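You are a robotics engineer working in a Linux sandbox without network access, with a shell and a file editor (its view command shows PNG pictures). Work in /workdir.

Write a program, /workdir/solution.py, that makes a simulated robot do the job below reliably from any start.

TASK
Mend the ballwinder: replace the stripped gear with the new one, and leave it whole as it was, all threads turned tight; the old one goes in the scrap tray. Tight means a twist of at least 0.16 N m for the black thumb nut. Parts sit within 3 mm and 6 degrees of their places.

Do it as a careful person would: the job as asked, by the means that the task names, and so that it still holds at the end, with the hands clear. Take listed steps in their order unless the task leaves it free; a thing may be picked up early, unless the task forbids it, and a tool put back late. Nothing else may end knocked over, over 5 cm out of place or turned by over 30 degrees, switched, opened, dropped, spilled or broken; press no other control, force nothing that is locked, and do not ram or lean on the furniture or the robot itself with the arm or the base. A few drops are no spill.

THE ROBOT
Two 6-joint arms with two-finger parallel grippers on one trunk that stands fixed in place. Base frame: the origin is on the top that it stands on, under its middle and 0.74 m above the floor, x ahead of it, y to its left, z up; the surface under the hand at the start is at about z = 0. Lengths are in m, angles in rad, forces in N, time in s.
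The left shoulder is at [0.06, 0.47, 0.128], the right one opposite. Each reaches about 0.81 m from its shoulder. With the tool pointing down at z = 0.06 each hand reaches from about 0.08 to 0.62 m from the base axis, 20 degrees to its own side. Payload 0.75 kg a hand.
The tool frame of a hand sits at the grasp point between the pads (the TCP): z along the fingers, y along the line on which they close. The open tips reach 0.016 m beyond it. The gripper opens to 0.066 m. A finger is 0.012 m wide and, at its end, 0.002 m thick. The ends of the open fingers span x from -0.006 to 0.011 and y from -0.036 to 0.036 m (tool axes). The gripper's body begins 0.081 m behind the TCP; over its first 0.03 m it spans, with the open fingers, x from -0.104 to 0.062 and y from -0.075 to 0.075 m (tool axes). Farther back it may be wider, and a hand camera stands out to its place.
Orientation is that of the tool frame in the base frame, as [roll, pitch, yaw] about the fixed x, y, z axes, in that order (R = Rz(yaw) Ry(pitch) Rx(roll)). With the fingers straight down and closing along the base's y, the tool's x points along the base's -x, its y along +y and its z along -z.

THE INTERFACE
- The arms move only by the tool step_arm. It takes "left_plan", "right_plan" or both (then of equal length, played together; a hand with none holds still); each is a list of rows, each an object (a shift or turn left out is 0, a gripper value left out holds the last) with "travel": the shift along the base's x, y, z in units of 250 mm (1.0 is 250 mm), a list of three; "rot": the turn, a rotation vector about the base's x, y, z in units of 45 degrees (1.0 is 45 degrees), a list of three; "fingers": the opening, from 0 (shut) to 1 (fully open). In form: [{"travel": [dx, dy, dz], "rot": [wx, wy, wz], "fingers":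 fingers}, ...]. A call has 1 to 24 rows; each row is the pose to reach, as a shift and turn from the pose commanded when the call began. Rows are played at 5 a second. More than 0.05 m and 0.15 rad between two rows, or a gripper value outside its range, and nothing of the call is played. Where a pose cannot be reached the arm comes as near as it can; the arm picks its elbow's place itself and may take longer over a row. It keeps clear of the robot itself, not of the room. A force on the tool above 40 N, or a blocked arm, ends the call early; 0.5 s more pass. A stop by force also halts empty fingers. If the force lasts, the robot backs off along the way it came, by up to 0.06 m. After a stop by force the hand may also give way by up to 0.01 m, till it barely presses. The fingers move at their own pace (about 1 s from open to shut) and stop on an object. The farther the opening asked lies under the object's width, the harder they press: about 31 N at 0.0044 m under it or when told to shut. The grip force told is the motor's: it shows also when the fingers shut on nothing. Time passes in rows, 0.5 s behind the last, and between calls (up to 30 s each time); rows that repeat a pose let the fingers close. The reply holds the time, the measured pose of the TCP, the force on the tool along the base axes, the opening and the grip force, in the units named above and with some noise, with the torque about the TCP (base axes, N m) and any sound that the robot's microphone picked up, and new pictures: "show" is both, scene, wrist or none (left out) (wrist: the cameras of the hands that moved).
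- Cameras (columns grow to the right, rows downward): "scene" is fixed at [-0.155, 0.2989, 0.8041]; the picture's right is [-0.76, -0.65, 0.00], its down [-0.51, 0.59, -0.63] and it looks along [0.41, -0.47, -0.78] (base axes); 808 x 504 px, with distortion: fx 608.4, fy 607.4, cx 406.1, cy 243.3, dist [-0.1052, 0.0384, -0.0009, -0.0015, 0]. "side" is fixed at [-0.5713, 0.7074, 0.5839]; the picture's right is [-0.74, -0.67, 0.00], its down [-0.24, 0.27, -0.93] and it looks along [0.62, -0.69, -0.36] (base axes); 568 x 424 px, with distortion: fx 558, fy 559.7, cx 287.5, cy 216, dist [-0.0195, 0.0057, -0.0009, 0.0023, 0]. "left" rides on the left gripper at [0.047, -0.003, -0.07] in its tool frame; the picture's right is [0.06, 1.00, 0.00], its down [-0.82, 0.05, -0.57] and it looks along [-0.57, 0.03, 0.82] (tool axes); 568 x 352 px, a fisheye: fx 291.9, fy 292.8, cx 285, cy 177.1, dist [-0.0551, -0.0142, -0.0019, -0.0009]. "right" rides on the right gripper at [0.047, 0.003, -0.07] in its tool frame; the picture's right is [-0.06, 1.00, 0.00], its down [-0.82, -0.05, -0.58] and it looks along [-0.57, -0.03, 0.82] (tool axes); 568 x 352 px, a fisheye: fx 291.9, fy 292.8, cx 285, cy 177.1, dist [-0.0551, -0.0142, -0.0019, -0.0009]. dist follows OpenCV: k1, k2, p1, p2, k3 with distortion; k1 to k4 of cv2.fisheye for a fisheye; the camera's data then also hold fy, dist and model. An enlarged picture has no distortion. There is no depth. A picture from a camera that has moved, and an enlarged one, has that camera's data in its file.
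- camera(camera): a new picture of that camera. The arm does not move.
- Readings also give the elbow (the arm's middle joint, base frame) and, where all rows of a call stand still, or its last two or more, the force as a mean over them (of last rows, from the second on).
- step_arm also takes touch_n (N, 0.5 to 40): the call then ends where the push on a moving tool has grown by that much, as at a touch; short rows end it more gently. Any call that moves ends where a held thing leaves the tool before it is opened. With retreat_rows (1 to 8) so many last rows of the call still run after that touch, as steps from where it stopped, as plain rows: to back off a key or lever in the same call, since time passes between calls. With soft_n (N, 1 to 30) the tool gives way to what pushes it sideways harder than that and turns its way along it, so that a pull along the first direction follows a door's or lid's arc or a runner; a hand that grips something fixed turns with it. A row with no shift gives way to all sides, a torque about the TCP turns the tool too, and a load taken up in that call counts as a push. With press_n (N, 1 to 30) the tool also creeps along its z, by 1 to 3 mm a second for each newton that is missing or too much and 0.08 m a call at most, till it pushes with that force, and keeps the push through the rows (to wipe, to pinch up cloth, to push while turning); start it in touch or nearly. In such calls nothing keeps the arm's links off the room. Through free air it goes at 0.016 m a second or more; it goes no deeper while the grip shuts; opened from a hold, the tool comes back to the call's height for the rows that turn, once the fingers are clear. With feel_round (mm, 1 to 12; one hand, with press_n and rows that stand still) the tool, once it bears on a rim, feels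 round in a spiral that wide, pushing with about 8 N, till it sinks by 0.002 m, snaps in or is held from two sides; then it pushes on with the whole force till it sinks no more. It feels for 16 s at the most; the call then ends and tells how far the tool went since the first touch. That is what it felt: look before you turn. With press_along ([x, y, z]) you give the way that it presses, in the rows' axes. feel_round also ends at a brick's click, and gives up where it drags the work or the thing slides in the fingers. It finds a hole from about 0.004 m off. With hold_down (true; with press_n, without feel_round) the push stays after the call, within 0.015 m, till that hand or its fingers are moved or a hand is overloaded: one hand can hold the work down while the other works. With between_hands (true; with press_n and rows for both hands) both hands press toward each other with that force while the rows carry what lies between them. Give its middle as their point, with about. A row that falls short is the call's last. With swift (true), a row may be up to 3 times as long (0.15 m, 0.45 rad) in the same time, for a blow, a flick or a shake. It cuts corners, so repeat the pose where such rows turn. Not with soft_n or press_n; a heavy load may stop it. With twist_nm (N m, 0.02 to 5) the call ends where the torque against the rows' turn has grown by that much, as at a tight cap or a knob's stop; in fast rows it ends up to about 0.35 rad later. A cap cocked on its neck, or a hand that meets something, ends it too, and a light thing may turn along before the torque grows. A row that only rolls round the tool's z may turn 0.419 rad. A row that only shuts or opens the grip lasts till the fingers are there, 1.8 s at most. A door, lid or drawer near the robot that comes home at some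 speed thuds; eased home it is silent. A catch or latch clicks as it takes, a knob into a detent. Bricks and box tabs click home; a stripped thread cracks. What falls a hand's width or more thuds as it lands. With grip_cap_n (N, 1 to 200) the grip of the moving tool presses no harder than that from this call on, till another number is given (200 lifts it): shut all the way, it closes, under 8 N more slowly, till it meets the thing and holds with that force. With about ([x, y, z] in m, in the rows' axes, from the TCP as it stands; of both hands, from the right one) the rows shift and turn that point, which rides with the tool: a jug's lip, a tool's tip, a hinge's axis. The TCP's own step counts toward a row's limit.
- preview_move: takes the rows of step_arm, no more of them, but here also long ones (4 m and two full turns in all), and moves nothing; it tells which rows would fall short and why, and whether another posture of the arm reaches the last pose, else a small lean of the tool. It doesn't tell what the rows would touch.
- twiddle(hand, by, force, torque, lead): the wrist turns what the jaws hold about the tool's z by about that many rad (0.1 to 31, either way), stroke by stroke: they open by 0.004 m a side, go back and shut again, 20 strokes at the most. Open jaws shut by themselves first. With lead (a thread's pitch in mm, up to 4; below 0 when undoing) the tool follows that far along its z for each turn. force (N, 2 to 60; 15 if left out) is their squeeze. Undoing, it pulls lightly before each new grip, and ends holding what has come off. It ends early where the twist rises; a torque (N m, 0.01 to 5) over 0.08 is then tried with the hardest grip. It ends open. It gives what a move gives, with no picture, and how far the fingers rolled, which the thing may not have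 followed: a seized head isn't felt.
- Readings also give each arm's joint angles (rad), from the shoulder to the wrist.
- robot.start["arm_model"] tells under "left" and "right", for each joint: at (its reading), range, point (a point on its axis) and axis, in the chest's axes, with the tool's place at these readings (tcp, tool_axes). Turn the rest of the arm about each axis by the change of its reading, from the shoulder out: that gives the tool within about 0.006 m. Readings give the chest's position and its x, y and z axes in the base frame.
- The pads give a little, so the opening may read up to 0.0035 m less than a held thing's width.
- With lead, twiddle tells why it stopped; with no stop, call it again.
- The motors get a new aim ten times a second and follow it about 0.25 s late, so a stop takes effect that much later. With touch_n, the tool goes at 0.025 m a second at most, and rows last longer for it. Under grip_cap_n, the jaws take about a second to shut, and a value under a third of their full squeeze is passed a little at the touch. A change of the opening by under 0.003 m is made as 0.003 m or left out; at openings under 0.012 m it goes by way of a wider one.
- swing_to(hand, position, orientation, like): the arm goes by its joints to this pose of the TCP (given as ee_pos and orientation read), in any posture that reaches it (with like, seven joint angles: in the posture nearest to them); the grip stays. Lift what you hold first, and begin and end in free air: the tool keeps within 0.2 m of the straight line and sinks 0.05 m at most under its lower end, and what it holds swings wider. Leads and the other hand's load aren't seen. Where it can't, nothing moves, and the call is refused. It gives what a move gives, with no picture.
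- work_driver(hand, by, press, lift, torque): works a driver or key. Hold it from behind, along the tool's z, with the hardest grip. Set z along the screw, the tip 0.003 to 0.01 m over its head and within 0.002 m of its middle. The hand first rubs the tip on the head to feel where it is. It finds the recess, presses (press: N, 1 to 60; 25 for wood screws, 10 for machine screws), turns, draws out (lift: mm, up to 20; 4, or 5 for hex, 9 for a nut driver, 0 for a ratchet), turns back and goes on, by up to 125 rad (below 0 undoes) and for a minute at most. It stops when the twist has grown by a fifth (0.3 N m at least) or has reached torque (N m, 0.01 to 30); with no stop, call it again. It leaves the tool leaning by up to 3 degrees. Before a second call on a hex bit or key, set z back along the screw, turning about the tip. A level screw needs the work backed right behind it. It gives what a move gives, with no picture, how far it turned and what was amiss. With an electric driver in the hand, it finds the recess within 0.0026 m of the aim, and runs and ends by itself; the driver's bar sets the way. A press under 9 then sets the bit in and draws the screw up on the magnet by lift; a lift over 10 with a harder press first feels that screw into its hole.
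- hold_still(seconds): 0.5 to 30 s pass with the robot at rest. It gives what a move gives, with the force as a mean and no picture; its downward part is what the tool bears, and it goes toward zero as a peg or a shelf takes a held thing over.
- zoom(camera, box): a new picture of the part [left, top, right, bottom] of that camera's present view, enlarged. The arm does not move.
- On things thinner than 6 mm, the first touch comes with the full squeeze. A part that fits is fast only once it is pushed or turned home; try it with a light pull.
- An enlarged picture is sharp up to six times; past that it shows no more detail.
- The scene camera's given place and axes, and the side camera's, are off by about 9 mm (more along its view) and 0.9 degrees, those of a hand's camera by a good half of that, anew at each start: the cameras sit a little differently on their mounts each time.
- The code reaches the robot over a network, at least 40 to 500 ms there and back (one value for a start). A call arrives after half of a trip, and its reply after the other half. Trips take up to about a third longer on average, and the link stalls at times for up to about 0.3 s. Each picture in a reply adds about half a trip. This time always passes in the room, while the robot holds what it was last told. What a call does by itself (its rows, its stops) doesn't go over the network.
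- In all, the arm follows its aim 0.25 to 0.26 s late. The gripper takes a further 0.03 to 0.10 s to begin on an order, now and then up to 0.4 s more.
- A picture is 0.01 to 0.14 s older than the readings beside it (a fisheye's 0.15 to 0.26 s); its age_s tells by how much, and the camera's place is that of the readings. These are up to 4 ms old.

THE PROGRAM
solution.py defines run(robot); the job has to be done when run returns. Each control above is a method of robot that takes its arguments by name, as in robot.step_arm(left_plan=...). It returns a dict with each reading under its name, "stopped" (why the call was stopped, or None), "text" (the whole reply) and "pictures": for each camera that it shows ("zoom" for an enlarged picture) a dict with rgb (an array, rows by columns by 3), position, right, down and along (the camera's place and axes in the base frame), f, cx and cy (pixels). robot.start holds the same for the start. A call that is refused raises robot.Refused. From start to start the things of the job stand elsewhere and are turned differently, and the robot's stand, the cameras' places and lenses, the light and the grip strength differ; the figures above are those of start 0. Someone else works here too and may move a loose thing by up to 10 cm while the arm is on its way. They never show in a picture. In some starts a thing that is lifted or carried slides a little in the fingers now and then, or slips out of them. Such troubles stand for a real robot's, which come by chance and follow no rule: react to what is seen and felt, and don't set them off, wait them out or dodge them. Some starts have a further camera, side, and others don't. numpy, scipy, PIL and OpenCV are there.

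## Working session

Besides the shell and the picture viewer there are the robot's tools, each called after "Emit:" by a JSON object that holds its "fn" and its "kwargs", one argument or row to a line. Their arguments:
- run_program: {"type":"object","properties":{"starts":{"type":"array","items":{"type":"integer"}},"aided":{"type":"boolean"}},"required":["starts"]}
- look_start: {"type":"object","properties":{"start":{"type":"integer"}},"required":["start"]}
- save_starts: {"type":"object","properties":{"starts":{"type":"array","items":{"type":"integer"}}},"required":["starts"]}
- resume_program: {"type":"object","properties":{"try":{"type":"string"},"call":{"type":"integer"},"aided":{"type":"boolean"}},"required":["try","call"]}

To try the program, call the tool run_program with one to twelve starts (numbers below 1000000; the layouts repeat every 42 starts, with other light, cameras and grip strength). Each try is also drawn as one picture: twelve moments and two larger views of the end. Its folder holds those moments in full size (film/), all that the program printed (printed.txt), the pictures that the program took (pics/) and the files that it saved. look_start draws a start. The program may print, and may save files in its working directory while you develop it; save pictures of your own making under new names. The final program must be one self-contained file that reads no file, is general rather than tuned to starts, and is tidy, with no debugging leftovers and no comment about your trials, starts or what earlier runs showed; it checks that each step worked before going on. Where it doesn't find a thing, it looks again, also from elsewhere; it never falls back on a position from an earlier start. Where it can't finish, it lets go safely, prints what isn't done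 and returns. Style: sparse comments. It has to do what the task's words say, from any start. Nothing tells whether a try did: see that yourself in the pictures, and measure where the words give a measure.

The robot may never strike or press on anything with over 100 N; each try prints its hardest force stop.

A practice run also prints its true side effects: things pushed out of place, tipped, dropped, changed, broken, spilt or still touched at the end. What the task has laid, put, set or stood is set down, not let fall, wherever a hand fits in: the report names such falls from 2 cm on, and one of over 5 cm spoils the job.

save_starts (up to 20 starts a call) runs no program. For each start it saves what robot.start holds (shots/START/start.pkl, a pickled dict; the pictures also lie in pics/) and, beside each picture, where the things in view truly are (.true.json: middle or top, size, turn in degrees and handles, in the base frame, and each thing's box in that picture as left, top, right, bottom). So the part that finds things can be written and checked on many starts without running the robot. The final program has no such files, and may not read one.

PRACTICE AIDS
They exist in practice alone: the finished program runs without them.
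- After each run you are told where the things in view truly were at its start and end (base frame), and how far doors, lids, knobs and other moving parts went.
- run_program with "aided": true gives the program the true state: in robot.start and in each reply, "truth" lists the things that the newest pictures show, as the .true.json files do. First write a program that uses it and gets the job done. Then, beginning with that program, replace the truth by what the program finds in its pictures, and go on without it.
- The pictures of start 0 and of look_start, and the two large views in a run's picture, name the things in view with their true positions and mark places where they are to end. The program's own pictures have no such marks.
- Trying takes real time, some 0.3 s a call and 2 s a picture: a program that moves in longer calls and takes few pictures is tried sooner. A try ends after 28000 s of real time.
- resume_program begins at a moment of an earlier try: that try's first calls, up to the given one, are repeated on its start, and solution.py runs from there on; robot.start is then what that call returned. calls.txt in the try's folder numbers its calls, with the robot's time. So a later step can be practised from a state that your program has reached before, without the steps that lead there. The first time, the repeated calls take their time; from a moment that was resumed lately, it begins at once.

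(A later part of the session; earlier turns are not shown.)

```bash
cd /workdir && cat src/a_geom.py src/b_*.py
```

```text
from itertools import chain

import cv2
import numpy as np
from scipy.linalg import block_diag
from scipy.spatial import ConvexHull
from scipy.spatial.transform import Rotation

MM = 1e-3
DEG = np.pi / 180


# ---------------------------------------------------------------- poses

def pose(p=(0, 0, 0), w=(0, 0, 0)):
    T = np.eye(4)
    T[:3, :3] = cv2.Rodrigues(np.array(w, float))[0]
    T[:3, 3] = p
    return T


def inv(T):
    U = np.eye(4)
    U[:3, :3] = T[:3, :3].T
    U[:3, 3] = -T[:3, :3].T @ T[:3, 3]
    return U


def apply(T, P):
    return np.asarray(P) @ T[:3, :3].T + T[:3, 3]


def rotvec(R):
    return Rotation.from_matrix(R[:3, :3]).as_rotvec()


def gap(A, B):
    """Shift and turn, in outer axes, that lead from pose A to pose B."""
    return np.r_[B[:3, 3] - A[:3, 3], rotvec(B[:3, :3] @ A[:3, :3].T)]


def moved(T, d):
    U = pose(T[:3, 3] + d[:3], d[3:])
    U[:3, :3] = U[:3, :3] @ T[:3, :3]
    return U


def raised(T, dz):
    return pose((0, 0, dz)) @ T


def flat(x, y, z=0.0, yaw=0.0):
    return pose((x, y, z), (0, 0, yaw))


def down(p, yaw, lean=0.0):
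    """Tool pose with the fingers down, leaning toward yaw, where the camera looks too."""
    return flat(*p, yaw) @ pose(w=(0, np.pi - lean, 0))


def yaw_of(T):
    return np.arctan2(T[1, 0], T[0, 0])


def heading(T):
    return np.arctan2(-T[0, 1], T[1, 1])


def tilt_of(T):
    return np.arccos(np.clip(T[2, 2], -1, 1))


def spins(count):
    return [flat(0, 0, 0, 2 * np.pi * i / count) for i in range(count)]


def wrap(a, period=2 * np.pi):
    return (a + period / 2) % period - period / 2


def norm(v):
    return float(np.linalg.norm(v))


def sigmas(mm, degrees):
    return np.r_[np.broadcast_to(mm, 3) * MM, np.broadcast_to(degrees, 3) * DEG]
from a_geom import *  # BUILD


# ---------------------------------------------------------------- pictures

class View:
    """A picture with its lens; points are given in the camera's frame."""

    def __init__(self, picture):
        self.rgb = picture["rgb"].astype(np.float32)
        self.f = np.array([picture["f"], picture.get("fy") or picture["f"]])
        self.centre = np.array([picture["cx"], picture["cy"]])
        self.dist = picture.get("dist")
        self.fisheye = picture.get("model") == "fisheye"
        self.stated = pose(picture["position"],
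                           rotvec(np.c_[picture["right"], picture["down"], picture["along"]]))
        lit = np.ones(self.rgb.shape[:2], np.uint8)
        if self.fisheye:
            v, u = np.indices(lit.shape)
            lit[np.hypot(u - self.centre[0], v - self.centre[1]) > 0.49 * lit.shape[1]] = 0
        lit = cv2.erode(lit, np.ones((5, 5), np.uint8), borderValue=0)
        self.maps = {"lit": lit.astype(np.float32)}

    def project(self, P):
        x, y, z = np.moveaxis(np.asarray(P, float), -1, 0)
        if self.fisheye:
            r = np.hypot(x, y) + 1e-12
            t = np.minimum(np.arctan2(r, z), 1.35)
            scale = t * np.polyval([*self.dist[::-1], 1], t * t) / r
            x, y = x * scale, y * scale
        else:
            z = np.maximum(z, 0.3 * np.hypot(x, y) + 1e-6)
            x, y = x / z, y / z
            if self.dist is not None:
                k1, k2, p1, p2, k3 = self.dist
                r2 = np.minimum(x * x + y * y, 1.2)
                scale = np.polyval([k3, k2, k1, 1], r2)
                x, y = (x * scale + 2 * p1 * x * y + p2 * (r2 + 2 * x * x),
                        y * scale + 2 * p2 * x * y + p1 * (r2 + 2 * y * y))
        return np.stack([x, y], -1) * self.f + self.centre

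    def map(self, name):
        if name not in self.maps:
            self.maps[name] = TONES[name](self).astype(np.float32)
        return self.maps[name]

    def edge_distances(self):
        """Distance to the nearest edge, for each of eight edge directions."""
        if "edges" not in self.maps:
            root = cv2.GaussianBlur(np.sqrt(self.rgb + 10), (0, 0), 0.9)
            gx, gy = (cv2.Sobel(root, cv2.CV_32F, *d) * 25 for d in ((1, 0), (0, 1)))
            channel = (gx * gx + gy * gy).argmax(-1)[..., None]
            gx, gy = (np.take_along_axis(g, channel, -1)[..., 0] for g in (gx, gy))
            edge = cv2.Canny(gx.astype(np.int16), gy.astype(np.int16), 30, 60, L2gradient=True) * self.maps["lit"] > 0
            angle = np.arctan2(gy, gx)
            self.maps["edges"] = np.array([
                cv2.distanceTransform(np.uint8(~edge | (abs(wrap(angle - k * np.pi / 8, np.pi)) > 0.4)),
                                      cv2.DIST_L2, 3) for k in range(8)])
        return self.maps["edges"]

    def sample(self, name, uv):
        return sample(self.map(name), uv)

    def shows(self, uv):
        return self.sample("lit", uv) > 0.99


def sample(image, uv):
    count = uv[..., 0].size
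    grid = np.zeros((-(-count // 1000) * 1000 or 1000, 2), np.float32)
    grid[:count] = uv.reshape(-1, 2)
    out = cv2.remap(image, grid.reshape(-1, 1000, 2), None, cv2.INTER_LINEAR, borderMode=cv2.BORDER_REPLICATE)
    return out.reshape(len(grid), -1)[:count].reshape(uv.shape[:-1] + image.shape[2:])


def ramp(x, zero, one):
    return np.clip((x - zero) / (one - zero), 0, 1)


def ratio(view, i, j):
    return view.map("log")[..., i] - view.map("log")[..., j]


def warmth(view):
    """Whether red outweighs green about as much as on the table's wood, whatever the colour cast."""
    warm = ratio(view, 0, 1)
    wood = (abs(warm - 0.38) < 0.18) & (abs(ratio(view, 1, 2) - warm) < 0.3) & (view.map("tone")[..., 0] > 70)
    return ramp(warm - np.percentile(np.r_[warm[wood], 0.35], 75), -0.19, -0.13)


def lightness(view):
    """Logarithm of each channel against the green of the table's wood."""
    wood = view.map("wood") > 0.5
    return view.map("log") - np.median(view.map("log")[wood | ~wood.any(), 1])


TONES = {
    "tone": lambda v: cv2.GaussianBlur(v.rgb, (0, 0), 0.7),
    "log": lambda v: np.log(v.map("tone") + 8),
    "dark": lambda v: -np.log(v.map("tone").max(-1) + 15),
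    "red": lambda v: ramp(ratio(v, 0, 1) - ratio(v, 1, 2), 0.45, 0.7),
    "yellow": lambda v: ramp(ratio(v, 1, 2) - ratio(v, 0, 1), 0.45, 0.75) * ramp(ratio(v, 0, 1), 0.0, 0.1),
    "green": lambda v: ramp(ratio(v, 1, 0), 0.0, 0.2) * ramp(ratio(v, 1, 2), -0.25, -0.1),
    "blue": lambda v: ramp(ratio(v, 2, 0), 0.25, 0.5) * ramp(ratio(v, 2, 1), 0.1, 0.3),
    "warm": warmth,
    "wood": lambda v: v.map("warm") * (1 - v.map("red")) * (1 - v.map("yellow")),
    "plain": lambda v: (1 - v.map("warm")) * (1 - v.map("green")) * (1 - v.map("blue")),
    "pale": lambda v: v.map("plain") * ramp(lightness(v)[..., 1], -0.3, 0.1),
    "dim": lambda v: ramp(lightness(v).max(-1), 0.05, -0.35) * (1 - v.map("green")) * (1 - v.map("blue")),
    "black": lambda v: np.maximum(v.map("dim"), v.map("plain")),  # it may glare
}


# ---------------------------------------------------------------- shapes

class Shape:
    """Convex solids and their edges; sizes are given in mm."""

    def __init__(self, step=1.5):
        self.step = step
        self.points, self.tangents = np.zeros((0, 3)), np.zeros((0, 3))
        self.solids, self.drums = [], []

    def add(self, P, tangent):
        self.points = np.r_[self.points, P * MM]
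        self.tangents = np.r_[self.tangents, np.broadcast_to(tangent, P.shape)]
        return self

    def spread(self, length):
        n = max(int(length / self.step + 0.37), 2)
        return (np.arange(n)[:, None] + 0.5) / n

    def line(self, *corners):
        for a, b in zip(np.array(corners[:-1], float), np.array(corners[1:], float)):
            self.add(a + (b - a) * self.spread(norm(b - a)), (b - a) / norm(b - a))
        return self

    def ring(self, z, r, x=0, y=0):
        t = 2 * np.pi * self.spread(max(2 * np.pi * r, 24 * self.step))
        return self.add(np.c_[x + r * np.cos(t), y + r * np.sin(t), z + 0 * t],
                        np.c_[-np.sin(t), np.cos(t), 0 * t])

    def solid(self, corners):
        corners = np.array(corners, float) * MM
        planes = np.unique(ConvexHull(corners).equations.round(6), axis=0)
        self.solids.append((corners, planes))
        return self

    def box(self, x0, x1, y0, y1, z0, z1):
        loop = [(x0, y0), (x1, y0), (x1, y1), (x0, y1), (x0, y0)]
        for z in (z0, z1):
            self.line(*[(*c, z) for c in loop])
        for c in loop[:4]:
            self.line((*c, z0), (*c, z1))
        return self.solid([(*c, z) for c in loop[:4] for z in (z0, z1)])

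    def drum(self, z0, z1, r0, r1=None, x=0, y=0, rims=(0, 1)):
        ends = (z0, r0), (z1, r1 or r0)
        for i in rims:
            self.ring(*ends[i], x, y)
        t = self.spread(z1 - z0)
        self.drums.append((np.array([x, y]) * MM, (ends[0] + np.subtract(*ends[::-1]) * t) * MM,
                           (ends[1][1] - r0) / (z1 - z0)))
        turn = np.arange(20) * np.pi / 10
        return self.solid([(x + r * np.cos(a), y + r * np.sin(a), z) for z, r in ends for a in turn])

    def edges(self, eye):
        """Edge points and their directions, with the drums' outlines as seen from eye."""
        points, tangents = [self.points], [self.tangents]
        for centre, zr, slope in self.drums:
            d = eye[:2] - centre
            cosine = (zr[0, 1] + slope * (eye[2] - zr[0, 0])) / (norm(d) + 1e-9)
            if abs(cosine) < 0.95:
                for a in np.arctan2(d[1], d[0]) + np.array([-1, 1]) * np.arccos(cosine):
                    u = np.array([np.cos(a), np.sin(a)])
                    points.append(np.c_[centre + zr[:, 1:] * u, zr[:, 0]])
                    tangents.append(np.tile([*slope * u, 1], (len(zr), 1)))
        return np.vstack(points), np.vstack(tangents)

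    def hides(self, eye, P, grow):
        hidden = np.zeros(len(P), bool)
        for _, planes in self.solids:
            start = planes[:, :3] @ eye + planes[:, 3] - grow
            rate = (P - eye) @ planes[:, :3].T + 1e-15
            t = -start / rate
            enter = np.where(rate < 0, t, 0).max(1, initial=0)
            hidden |= enter < np.where(rate > 0, t, 1).min(1, initial=1)
        return hidden


def visible_edges(shape, T, screens):
    """The edges of a shape at T (camera frame) that neither it nor the screens hide."""
    eye = inv(T)[:3, 3]
    P, D = shape.edges(eye)
    seen = ~shape.hides(eye, P, -0.15 * MM)
    P, D = P[seen], D[seen]
    for screen, S, grow in screens:
        S = inv(S)
        seen = ~screen.hides(S[:3, 3], apply(S @ T, P), grow)
        P, D = P[seen], D[seen]
    return P, D


def edge_pixels(view, T, P, D):
    uv = view.project(apply(T, P))
    along = view.project(apply(T, P + 0.2 * MM * D)) - uv
    along /= np.linalg.norm(along, axis=-1, keepdims=True) + 1e-12
    return uv, along[..., ::-1] * (1, -1)


def find_edges(view, uv, normal, reach, least=0.35):
    """Offset along each normal to the best edge within reach, and its weight."""
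    steps = np.arange(-reach - 1.5, reach + 1.6, 0.5)
    across = uv[:, None] + steps[:, None] * normal[:, None]
    side = normal[:, None, ::-1] * (1, -1)
    profile = sum(view.sample("tone", across + k * side) for k in (-1, 0, 1)) / 3
    profile /= 2 * np.sqrt(profile.mean((1, 2), keepdims=True) + 10)
    g = np.linalg.norm(profile[:, 4:] - profile[:, :-4], axis=-1) * view.shows(across[:, 2:-2])
    before, here, after = g[:, :-2], g[:, 1:-1], g[:, 2:]
    offsets = steps[3:-3]
    peaks = np.where((here >= before) & (here > after) & (here > least), here, 0)
    best = (np.sqrt(peaks) * np.exp(-(offsets / reach) ** 2)).argmax(1)
    a, b, c, peak = (m[np.arange(len(uv)), best] for m in (before, here, after, peaks))
    fine = np.clip(0.25 * (a - c) / np.minimum(a - 2 * b + c, -1e-6), -0.25, 0.25)
    return offsets[best] + fine, np.clip(peak / (4 * least), 0, 1)


def firmness(sigma):
    return np.linalg.inv(sigma) if np.ndim(sigma) == 2 else np.diag(np.array(sigma, float) ** -2)


def seek(view, layout, sigma, screens=()):
    """Random search, ever finer, for the place where the shapes' edges meet the picture's."""
    rng = np.random.default_rng(0)
    x = np.zeros(len(sigma))
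    items = layout(x)
    nudged = [layout(x + d) for d in np.eye(len(x)) * 1e-5]
    found = []
    for i, (shape, T) in enumerate(items):
        P, D = visible_edges(shape, T, [*screens, *[(s, S, 0.0) for s, S in items[:i] + items[i + 1:]]])
        uv, normal = edge_pixels(view, T, P, D)
        J = np.stack([view.project(apply(n[i][1], P)) - uv for n in nudged], -1) * 1e5
        seen = view.shows(uv)
        found.append((uv[seen], normal[seen], J[seen]))
    uv, normal, J = (np.concatenate(m) for m in zip(*found))
    if len(uv) < 10:
        return x
    way = np.round(np.arctan2(normal[:, 1], normal[:, 0]) * 8 / np.pi).astype(int) % 8
    share = np.bincount(way)[way] ** -0.7
    used = rng.choice(len(uv), min(len(uv), 300), False, share / share.sum())
    uv, way, J = uv[used], way[used], J[used].reshape(-1, len(x))
    distances, prior, motion = view.edge_distances(), firmness(sigma), J.T @ J / len(uv)
    limit = np.array(distances.shape[:0:-1]) - 1
    spread = np.sqrt(np.trace(np.linalg.solve(prior, motion)))
    best = np.zeros((1, len(x)))
    for stage, scale in enumerate(np.geomspace(max(spread / 2.5, 1.5), 0.5, 7)):
        cover = np.linalg.inv(prior + motion / scale ** 2 if stage else prior / 1.5)
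        tries = rng.multivariate_normal(0 * x, cover, 800 if stage else 2500, check_valid="ignore")
        tries = np.r_[best, tries + best[np.arange(len(tries)) % len(best)]]
        at = np.clip(np.rint(uv + (tries @ J.T).reshape(len(tries), -1, 2)), 0, limit).astype(int)
        cost = np.minimum(distances[way, at[..., 1], at[..., 0]] / (1.5 * scale + 1.5), 1).mean(1)
        cost += 0.002 * ((tries @ prior) * tries).sum(1)
        best = tries[cost.argsort()[:max(60 >> stage, 8)]]
    return best[0]


def fit(views, layout, x, sigma, screens=(), reaches=(4, 3, 2, 2)):
    """Fit x so that the shapes of layout(x) lie on the pictures' edges.

    Gives x, its covariance, and the share of edge points matched in the worst direction.
    """
    x = np.array(x, float)
    prior = firmness(sigma)
    for reach in reaches:
        items = layout(x)
        nudged = [layout(x + d) for d in np.eye(len(x)) * 1e-5]
        rows = [np.zeros((0, len(x) + 4))]
        for i, (shape, T) in enumerate(items):
            others = [(s, S, 0.0) for s, S in items[:i] + items[i + 1:]]
            all_P, all_D = visible_edges(shape, T, [*screens, *others])
            for view in views:
                uv, normal = edge_pixels(view, T, all_P, all_D)
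                seen = view.shows(uv)
                if seen.any():
                    P, uv, normal = all_P[seen], uv[seen], normal[seen]
                    J = [((view.project(apply(n[i][1], P)) - uv) * normal).sum(1) * 1e5 for n in nudged]
                    offset, weight = find_edges(view, uv, normal, reach)
                    rows.append(np.c_[np.transpose(J), offset, weight, normal])
        rows = np.vstack(rows)
        J, offset, weight, normal = rows[:, :-4], rows[:, -4], rows[:, -3], rows[:, -2:]
        step = np.zeros(len(x))
        for scale in np.geomspace(reach, max(reach / 5, 0.5), 6):
            w = 0.25 * weight / (1 + ((offset - J @ step) / scale) ** 2) ** 2
            H = J.T @ (J * w[:, None]) + prior
            step = np.linalg.solve(H, J.T @ (w * offset) - prior @ x)
        x += step
    matched = normal[(weight > 0) & (abs(offset - J @ step) < 1.25)]
    shares = np.linalg.eigvals(np.linalg.solve(normal.T @ normal + np.eye(2), matched.T @ matched))
    return x, np.linalg.inv(H), shares.real.min()


def outline(view, items, size=None, origin=(0, 0)):
    mask = np.zeros(size or view.rgb.shape[:2], np.uint8)
    for shape, T, *_ in items:
        for corners, _ in shape.solids:
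            P = apply(T, corners)
            if (P[:, 2] > 0.35 * np.linalg.norm(P, axis=1)).any():
                uv = view.project(P[P[:, 2] > 0]) - origin
                cv2.fillConvexPoly(mask, cv2.convexHull(np.int32(uv * 16)), 1, shift=4)
    return mask


def grown(mask, pixels):
    return cv2.dilate(mask, cv2.getStructuringElement(cv2.MORPH_ELLIPSE, (2 * pixels + 1,) * 2))


CELL = 4 * MM
GRID = np.moveaxis(np.mgrid[-0.2:0.6:CELL, -0.52:0.52:CELL, 0:1][..., 0], 0, -1)


def cell_of(P):
    return tuple(np.clip(np.rint((P - GRID[0, 0])[..., k] / CELL), 0, GRID.shape[k] - 1).astype(int) for k in (0, 1))


class Sight:
    """Pictures from one place, and the shapes that stand in their way."""

    def __init__(self, views, camera, screens=()):
        self.views, self.view, self.camera, self.screens = views, views[0], camera, list(screens)

    def pixels(self, P):
        return self.view.project(apply(inv(self.camera), P))

    def hiding(self, parts):
        return self.screens + [(p.shape, inv(self.camera) @ p.pose, 0.0) for p in parts]

    def open_pixels(self, parts=()):
        return self.view.map("lit") * (1 - grown(outline(self.view, self.hiding(parts)), 2))

    def plan(self, tone):
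        """A tone as it lies on the table."""
        return sample(self.view.map(tone) * self.open_pixels(), self.pixels(GRID))

    def share(self, tone, part, T, others=()):
        """How much of the part's outline at T has this tone; a sliver of it counts for little."""
        whole = outline(self.view, [(part.shape, inv(self.camera) @ T)])
        seen = whole * self.open_pixels([p for p in others if p.pose[2, 3] > T[2, 3] + 3 * MM])
        return (seen * self.view.map(tone)).sum() / max(seen.sum() + 30, 0.3 * whole.sum())

    def spot(self, part, rests, others, near=None, within=1.0):
        """Poses at which the part's outline encloses its colour, best first, with their contrast."""
        known = self.open_pixels(others)
        image = (self.view.map(part.tone) - 0.5 * self.view.map("wood")) * known
        middle = np.mean([apply(T, part.middle) for T in rests], 0) * (0, 0, 1)
        plan = sample(image, self.pixels(GRID + middle))
        scale = part.width / CELL / 3
        blobs = cv2.GaussianBlur(plan, (0, 0), scale) - cv2.GaussianBlur(plan, (0, 0), 2.5 * scale)
        blobs *= cv2.GaussianBlur(np.maximum(plan, 0), (0, 0), scale)
        if near is not None:
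            blobs *= np.linalg.norm(GRID[..., :2] - near[:2], axis=-1) < within
        blobs *= blobs == grown(blobs, int(3 * scale))
        found = []
        for cell in np.argsort(-blobs, None)[:min(6, (blobs > 0.02).sum())]:
            seed = GRID.reshape(-1, 3)[cell]
            tries = [pose((seed - apply(T, part.middle)) * (1, 1, 0)) @ T for T in rests]
            tries = sorted((self.slide(part, T, image, known) for T in tries), key=lambda m: -m[0])
            found += [self.slide(part, T, image, known) for _, T in tries[:4]]
        return sorted(found, key=lambda m: -m[0])

    def slide(self, part, T, image, known):
        uv = self.pixels(apply(T, part.corners))
        low, span = np.int32(uv.min(0)), np.int32(np.ptp(uv, axis=0)) + 2
        rim, reach = int(2 + 0.15 * span.min()), int(0.6 * span.max())
        if span.max() > 600:
            return 0.0, T
        inside = outline(self.view, [(part.shape, inv(self.camera) @ T)], tuple(span[::-1] + 2 * rim), low - rim)
        shift = np.c_[np.eye(2), rim + reach - low]
        crops = [cv2.warpAffine(m, shift, (span + 2 * (rim + reach)).tolist()) for m in (image, known)]
        contrast = 0
        for sign, mask in ((1, inside), (-1, grown(inside, rim) - inside)):
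            total, seen = (cv2.matchTemplate(m, np.float32(mask / max(mask.sum(), 1)), cv2.TM_CCORR) for m in crops)
            contrast += sign * total / np.maximum(seen, 0.7)
        _, best, _, at = cv2.minMaxLoc(contrast)
        here, *beside = self.pixels(apply(T, part.middle) + np.eye(3, k=-1) * MM)
        step = np.linalg.lstsq(np.transpose(beside - here), np.subtract(at, reach), rcond=None)[0] * MM
        return best, pose((*step, 0)) @ T

    def match(self, part, T, sigma, others, frame=None):
        """Refine a pose on the part's edges; sigma is in the axes of frame. Gives the score and the pose."""
        frame = T if frame is None else frame
        to_camera, local, screens = inv(self.camera) @ frame, inv(frame) @ T, self.hiding(others)
        layout = lambda x: [(part.shape, to_camera @ pose(x[:3], x[3:]) @ local)]
        x, _, score = fit(self.views, layout, seek(self.view, layout, sigma, screens), sigma, screens)
        return score, frame @ pose(x[:3], x[3:]) @ local
```

```bash
cd /workdir && cat src/c_shapes.py src/d_hand.py
```

```text
from b_view import *  # BUILD


def disc(z0, z1, r, x=0, y=0):
    return [(x + r * np.cos(a), y + r * np.sin(a), z) for z in (z0, z1) for a in np.arange(20) * np.pi / 10]


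def fingers(opening):
    shape = Shape(1.0)
    for side in (1, -1):
        flip = np.array([1, side, 1])
        root = np.array([0, opening / MM / 2, 0])
        shape.line(*(root + [(14.95, 14.83, -14.05), (9.05, 1.56, 15.95), (9.05, -0.02, 15.95),
                             (-0.72, -0.15, 15.6), (-22.89, 6.07, -44.4)]) * flip)
        shape.solid((root + [(9.05, 0, 15.95), (9.05, 1.5, 15.95), (-0.7, -0.1, 15.6), (-0.7, 1.5, 15.6),
                             (22.7, 32.3, -54), (22.7, 7.3, -54), (-26.3, 7.2, -54), (-26.3, 32, -54)]) * flip)
        shape.solid((root + [(x, y, z) for x in (12, 28) for y in (6, 26) for z in (-38, -62)]) * flip)
        shape.solid((root + [(x, y, z) for x in (-26, 0, 24) for y in (7, 20, 36, 70) for z in (-54, -70)]) * flip)
    return shape


def robot_shape():
    """The trunk's pole and the feet of the arms."""
    shape = Shape().solid(disc(0, 60, 47)).solid(disc(60, 100, 37))
    for z in range(0, 500, 50):
        shape.solid(disc(z + 90, z + 91, 22, -0.28 * z) + disc(z + 140, z + 141, 22, -0.28 * (z + 50)))
    for y in (-470, 470):
        shape.solid(disc(0, 20, 110, 60, y) + disc(20, 130, 60, 60, y)).solid(disc(0, 45, 65, -90, y))
    return shape


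def find_mount(views, opening, stated):
    """The hand camera's true pose in the tool frame, from the outline of the fingers."""
    shape, view = fingers(opening), views[0]
    P, D = shape.points[::3], shape.tangents[::3]
    inward = 5 * edge_pixels(view, inv(stated), P, D)[1] * np.sign(P[:, 1:2])
    shifts = np.mgrid[-18:19:2, -16:17:2, -24:25:3].reshape(3, -1).T * MM
    uv = view.project(apply(inv(stated), P - shifts[:, None]))
    contrast = np.clip(view.sample("dark", uv + inward) - view.sample("dark", uv - inward), -0.7, 0.7)
    x, _, score = fit(views, lambda x: [(shape, inv(moved(stated, x)))],
                      np.r_[shifts[contrast.mean(1).argmax()], 0, 0, 0],
                      [6 * MM] * 3 + [0.35 * DEG] * 3, reaches=(10, 6, 4, 2, 2))
    return moved(stated, x) if score > 0.6 else None


# ---------------------------------------------------------------- parts

class Part:
    """A thing whose origin is on its axis at its foot, and which rides on a parent: a hand, the winder or none.

    In mm: home is its seat on the winder (along, up), tips the height of the fingertips on it, entry the height
    over the seat at which it meets its pins, lead how far beyond them it then seems from the hand's camera,
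    and handle where it is held when it has fallen over.
    tilts are the ways it can lie on the table, in degrees about x and y, the upright one first.
    """

    def __init__(self, name, tone, shape, width=0, home=(0, 0), tips=0, entry=0, lead=-0.7, handle=(0, 0, 0),
                 tilts=((0, 0),), headings=None):
        self.name, self.tone, self.shape, self.tilts, self.headings = name, tone, shape, tilts, headings
        self.width, self.tips, self.entry, self.lead = np.array([width, tips, entry, lead]) * MM
        self.home, self.handle = flat(home[0] * MM, 0, home[1] * MM), np.array(handle) * MM
        self.corners = np.vstack([corners for corners, _ in shape.solids])
        self.middle = (self.corners.min(0) + self.corners.max(0)) / 2
        self.dots = np.r_[self.corners[::3], shape.points[::8]]
        self.parent, self.local = None, None
        self.lost = self.fast = False
        self.parked = True

    @property
    def pose(self):
        return self.parent.pose @ self.local if self.parent else self.local

    @property
    def centre(self):
        return apply(self.pose, self.middle)

    @property
    def top(self):
        return apply(self.pose, self.corners)[:, 2].max()

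    def place(self, T, parent):
        self.parent, self.local = parent, inv(parent.pose) @ T if parent else T

    def lying(self, T):
        """The pose turned like T in which the part rests on the table at the origin."""
        return pose(-np.r_[apply(T, self.middle)[:2], apply(T, self.corners)[:, 2].min()]) @ T

    def rests(self, tilt):
        T = self.lying(pose(w=np.r_[tilt, 0] * DEG))
        count = 48 if np.ptp(self.corners[:, 0]) > 0.2 else 24
        return [turn @ T for turn in spins(count if self.headings or tilt[0] % 180 else 1)]


class Winder:
    def __init__(self, belief):
        self.belief, self.block = belief, belief.add([10 * MM, 10 * MM, 2 * DEG])

    @property
    def pose(self):
        x, y, yaw = self.belief.mean[self.block]
        return flat(x, y, 0, yaw)


def base_shape():
    shape = Shape(2).box(-118, 118, -46, 46, 0, 3.2).box(-116.3, 116.3, -44.5, 44.5, 3.2, 16.6)
    for x in (-100, 100):
        shape.drum(17, 39, 7.8, x=x).drum(39, 57, 2.8, x=x, rims=(1,))
    return shape.solid(disc(17, 47, 4, 9)).ring(47, 3, 9)


def train_shape():
    shape = Shape()
    for x, top, r in ((-47, 28, 38), (-47, 63, 4.5), (41, 28, 14), (41, 63, 3.5)):
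        shape.solid(disc(17, top, r, x))
    return shape


def gear_shape():
    shape = Shape(1).drum(10, 20, 9, rims=(1,)).ring(0, 4.3).ring(20, 4.3).solid(disc(0, 10, 21))
    for turn in range(0, 360, 18):
        for z in (0, 10):
            shape.line(*[(r * np.cos((turn + a) * DEG), r * np.sin((turn + a) * DEG), z)
                         for a, r in ((-6.7, 17.5), (-1.9, 22), (1.9, 22), (6.7, 17.5))])
    return shape


def bridge_shape():
    shape = Shape().box(-114, 114, -14, 14, 0, 6)
    for x, r in ((-100, 3.55), (-47, 6.5), (9, 4.65), (41, 5.6), (100, 3.55)):
        shape.ring(6, r, x)
    return shape


def crank_shape():
    shape = Shape(1).drum(0, 20.4, 9.9).drum(20.7, 46.3, 8.3, y=-44)
    for x in (-7, 7):
        shape.line((x, -7, 20.7), (x, -50, 20.7)).line((x, -7, 16), (x, -50, 16))
    return shape.solid([(x, y, z) for x in (-7, 7) for y in (0, -25, -50) for z in (16, 20.7)])


def make_parts():
    cone = Shape().drum(0, 13, 19.2, rims=(0,)).drum(13, 18, 24.2).drum(18, 89, 16.2, 12.7, rims=(1,))
    nut = dict(shape=Shape(1).drum(0, 3.6, 7, rims=(0,)).drum(3.6, 14.6, 12.2).ring(0, 3.25).ring(14.6, 3.25),
               width=23, tips=4.5, entry=12, handle=(0, 0, 9), tilts=[(0, 0), (90, 0), (180, 0)])
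    gear = dict(shape=gear_shape(), width=38, home=(9, 18), tips=3, entry=29, handle=(0, 0, 5),
                tilts=[(0, 0), (90, 0), (138, 0), (180, 0)])
    return [Part("base", "green", base_shape(), 92, headings=[0]),
            Part("gear train", "black", train_shape()),
            Part("tray", "blue", Shape(3).box(-60, 60, -45, 45, 0, 25), 90, headings=[0]),
            Part("cone", "pale", cone, 26, (41, 49), 66, 14, 0.7, (0, 0, 52), [(0, 0), (100, 0)]),
            Part("crank", "red", crank_shape(), 19, (-47, 49), 4, 14, 0, (0, -44, 36),
                 [(22, 0), (0, 90), (0, -90), (-145, 0)], [-90]),
            Part("nut by the crank", "black", home=(-100, 45), **nut),
            Part("nut by the cone", "black", home=(100, 45), **nut),
            Part("bridge", "pale", bridge_shape(), 27, (0, 39), 0.5, 24, headings=[0, 180]),
            Part("stripped gear", "yellow", **gear),
            Part("new gear", "pale", **gear)]
from c_shapes import *  # BUILD


# ---------------------------------------------------------------- one arm

JOINTS = [0, 1, 3, 4, 5, 6]
STIFFNESS = np.array([60, 280, 240, 100, 200, 50.0])
SAG = 0.04
OPEN = 66 * MM
TIP = 16 * MM
PAD = 2.5 * MM
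LEAD = 1 * MM / (2 * np.pi)
TOUCH = 8
HAND = 18
FALLEN = 40 * DEG
CLOSE_UP = [150, 0, 420, 270]


class Trouble(Exception):
    pass


class Belief:
    """A Kalman filter over the arms' errors and the winder's place."""

    def __init__(self):
        self.mean, self.cover = np.zeros(0), np.zeros((0, 0))

    def add(self, sigma):
        block = slice(len(self.mean), len(self.mean) + len(sigma))
        self.mean = np.pad(self.mean, (0, len(sigma)))
        self.cover = np.pad(self.cover, (0, len(sigma)))
        self.loosen(block, sigma)
        return block

    def loosen(self, block, sigma, keep=1.0):
        self.mean[block] *= keep
        self.cover[block] *= keep
        self.cover[:, block] *= keep
        self.cover[block, block] += np.diag(np.square(sigma))

    def learn(self, B, shift, cover):
        before = B @ self.cover @ B.T
        gain = self.cover @ B.T @ np.linalg.inv(before)
        share = (np.eye(len(B)) - cover @ np.linalg.inv(before))[:, :6] * sigmas(0.3, 0.15)
        self.mean += gain @ shift
        self.cover -= gain @ (before - cover - share @ share.T) @ gain.T


class Hand:
    """An arm whose true pose is its reading plus an error learnt from its camera."""

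    def __init__(self, robot, name, belief):
        self.robot, self.name, self.belief = robot, name, belief
        model, chest = robot.start["arm_model"][name], np.array(robot.start["chest position"])
        self.zero, self.limits, self.axes = (np.array(model[k])[JOINTS] for k in ("at", "range", "axis"))
        self.pivots = np.array(model["point"])[JOINTS] + chest
        self.tool = pose(model["tcp"] + chest, rotvec(np.transpose(model["tool_axes"])))
        self.shoulder = self.pivots[1]
        self.snapped = False
        self.take(robot.start)
        self.mount = self.stated_mount = inv(self.reading) @ View(robot.start["pictures"][name]).stated
        self.slack = np.zeros(6)
        self.steady = belief.add(np.r_[[2 * DEG] * 6, [0.06] * 2, sigmas(0.5, 0.3), sigmas(6, 1.5)])
        self.passing = belief.add(sigmas(1, 0.3))
        self.seen_at = self.reading
        self.held = None

    def forward(self, q):
        T, columns = np.eye(4), []
        for axis, pivot, turn in zip(self.axes, self.pivots, q - self.zero):
            columns.append((T[:3, :3] @ axis, apply(T, pivot)))
            T = T @ pose(pivot, axis * turn) @ pose(-pivot)
        T = T @ self.tool
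        axes, pivots = np.transpose(columns, (1, 0, 2))
        return T, np.c_[np.cross(axes, T[:3, 3] - pivots), axes].T

    def joints_for(self, T, q):
        for _ in range(30):
            here, J = self.forward(q)
            miss = gap(here, T)
            if norm(miss) < 1e-6:
                break
            step = np.linalg.solve(J.T @ J + 1e-5 * np.eye(6), J.T @ miss)
            q = q + step / max(1, abs(step).max() / 0.4)
        return q

    def joints_at(self, T, q):
        """The joint readings, near q, at which the hand truly is at T."""
        q = self.joints_for(T, q)
        return self.joints_for(moved(T, -self.error(q)), q)

    def reaches(self, poses):
        q = self.q
        for T in poses:
            q = self.joints_at(T, np.r_[q[:5], self.roll(T) * np.sign(self.shoulder[1])])
            within = (q > self.limits[:, 0] + 0.05) & (q < self.limits[:, 1] - 0.05)
            if not within[:5].all() or norm(gap(moved(self.forward(q)[0], self.error(q)), T)[:3]) > 5 * MM:
                return False
        return True

    def take(self, reply):
        self.reply = reply
        get = lambda key: np.array(reply[f"{self.name}_{key}"])
        self.reading = pose(get("ee_pos"), Rotation.from_euler("xyz", get("orientation")).as_rotvec())
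        self.q = self.joints_for(self.reading, get("joint angles")[JOINTS])
        self.dead_band = np.array([2.2, 4.2 + 21 * self.reach(self.reading), 4.2, 1.5, 2.8, 2.5]) * 1e-3
        self.opening, self.force, self.torque = float(get("opening")), get("force"), get("wrist_torque")
        self.snapped |= "snap" in str(reply.get("heard"))

    def error_basis(self, q):
        T, J = self.forward(q)
        sag = [J[:, 1] * (norm(T[:2, 3] - self.shoulder[:2]) - 0.4), J[:, 2] * (abs(J[2, 2]) - 0.28)]
        B = np.zeros((6, len(self.belief.mean)))
        B[:, self.steady] = np.c_[J, np.transpose(sag), np.kron(np.eye(2), T[:3, :3]), np.eye(6)]
        B[:, self.passing] = np.eye(6)
        return B

    def error(self, q):
        return self.error_basis(q) @ self.belief.mean

    @property
    def pose(self):
        return moved(self.reading, self.error(self.q))

    def forget(self):
        """The passing part of the error fades with the way gone since the last picture."""
        way = gap(self.seen_at, self.reading)
        keep = 0.95 * np.exp(-norm(way[:3]) / 0.15 - norm(way[3:]) / 1.5)
        self.belief.loosen(self.passing, sigmas(1.5, 0.4) * np.sqrt(1 - keep ** 2), keep)
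        self.seen_at = self.reading

    def sight(self):
        self.take(self.robot.hold_still(seconds=0.5))
        self.forget()
        views = [View(self.robot.camera(camera=self.name)["pictures"][self.name]),
                 View(self.robot.zoom(camera=self.name, box=CLOSE_UP)["pictures"]["zoom"])]
        return Sight(views, self.pose @ self.mount, [(fingers(self.opening), inv(self.mount), 1.5 * MM)])

    def bearing(self, p):
        return np.arctan2(p[1] - self.shoulder[1], p[0] - self.shoulder[0])

    def roll(self, T):
        return wrap(heading(T) - self.bearing(T[:3, 3]))

    def strain(self, T):
        return 0.003 * abs(self.roll(T)) + (abs(self.roll(T)) > 2.9)

    def reach(self, T):
        return norm(T[:2, 3] - self.shoulder[:2])

    def balls(self, opening):
        """Balls (x, y, z, r) in the tool frame that cover the hand (the first HAND of them) and its load."""
        finger = [(4, 2, 9, 7), (2, 6, -6, 11), (0, 12, -26, 18), (-2, 18, -52, 26)]
        balls = [(x, side * (y + opening / MM / 2), z, r) for x, y, z, r in finger for side in (1, -1)]
        balls += [(0, y, -94, 27) for y in (-55, -28, 0, 28, 55)]
        balls += [(-7, 0, -135, 36), (0, 0, -195, 36), (-55, 0, -125, 20), (-90, 0, -118, 28), (51, 0, -79, 17)]
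        load = apply(self.held.local, self.held.dots) if self.held else np.zeros((0, 3))
        return np.r_[np.array(balls) * MM, np.pad(load, ((0, 0), (0, 1)))]

    def play(self, steps, opening=None, **options):
        """Run rows given as shifts and turns; tells whether they ran to their end."""
        rows = [{"travel": (d[:3] / 0.25).tolist(), "rot": (d[3:] / (45 * DEG)).tolist()} for d in np.array(steps, float)]
        for row, width in zip(rows, np.broadcast_to(opening, len(rows))) if opening is not None else ():
            row["fingers"] = float(np.clip(width / OPEN, 0, 1))
        aim = self.q + self.slack
        aim = self.joints_for(moved(self.forward(aim)[0], steps[-1]), aim)
        self.take(self.robot.step_arm(**{self.name + "_plan": rows}, **options))
        self.slack = np.clip(wrap(aim - self.q), -self.dead_band, self.dead_band)
        if self.held and self.opening < self.held.width / 2:
            part, self.held = self.held, None
            part.place(part.pose, None)
            part.lost = True
            raise Trouble(f"the {part.name} slipped out of the fingers")
        return not self.reply["stopped"]

    def way_to(self, T):
        """The change of command that brings the hand to T, taking up the joints' dead band."""
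        q = self.joints_for(moved(self.reading, gap(self.pose, T)), self.q)
        q = self.joints_for(moved(T, -self.error(q)), q)
        urge = np.clip((q - self.q) / 0.004, -1, 1)
        slack = self.slack + abs(urge) * (np.sign(urge) * self.dead_band - self.slack)
        return gap(self.forward(self.q + self.slack)[0], self.forward(q + slack)[0])

    def go(self, T, speed=0.12, opening=None, **options):
        way = self.way_to(T)
        n = int(max(norm(way[:3]) / speed * 5, norm(way[3:]) / 0.13)) + 1
        if n > 23:
            return (self.go(moved(self.pose, gap(self.pose, T) / 2), speed, opening, **options)
                    and self.go(T, speed, opening, **options))
        shares = np.arange(1, n + 1) / n if n < 3 else np.r_[(np.arange(n) + 0.6) / n, 1]
        return self.play(np.outer(shares, way), opening, **options)

    def settle(self, T, across=0.6 * MM, height=1.2 * MM, turn=0.6 * DEG, tries=12):
        for _ in range(tries):
            miss = gap(self.pose, T)
            if norm(miss[:2]) < across and abs(miss[2]) < height and norm(miss[3:]) < turn:
                return True
            if not self.go(T if norm(miss[:3]) > 3 * MM else moved(self.pose, 0.7 * miss), 0.05) or self.force[2] > TOUCH:
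                break
        return False

    def relax(self):
        self.play([gap(self.forward(self.q + self.slack)[0], self.forward(self.q)[0])])

    def open(self, opening):
        self.held = None
        self.play(np.zeros((2, 6)), opening, grip_cap_n=200)

    def shut(self, force=200):
        self.play(np.zeros((2, 6)), 0, grip_cap_n=force)

    def push(self, newtons):
        """Make the resting tool push down harder by this much, without drifting sideways."""
        J = self.forward(self.q)[1]
        return self.play([J @ (J[2] * -newtons / STIFFNESS)])

    def press(self, newtons, till_snap=False):
        for _ in range(14 if till_snap else 8):
            if abs(newtons - self.force[2]) < 3 or (till_snap and self.snapped):
                break
            self.push(np.clip((newtons - self.force[2]) / 2, -12, 5))

    def ease(self):
        if not -8 < self.force[2] < 4:
            self.press(1)

    def spin(self, turns, opening=None, shift=(0, 0), **options):
        """Roll through these angles about the middle of the pads, following a thread."""
        axis = -self.reading[:3, 2] - SAG * (self.reading[:3, 3] - self.shoulder) * (1, 1, 0)
        steps = np.outer(turns, np.r_[0, 0, LEAD, axis])
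        steps[:, :2] = np.linspace((0, 0), shift, len(steps))
        return self.play(steps, opening, about=(self.pose[:3, 0] * PAD).tolist(), swift=True, **options)
```

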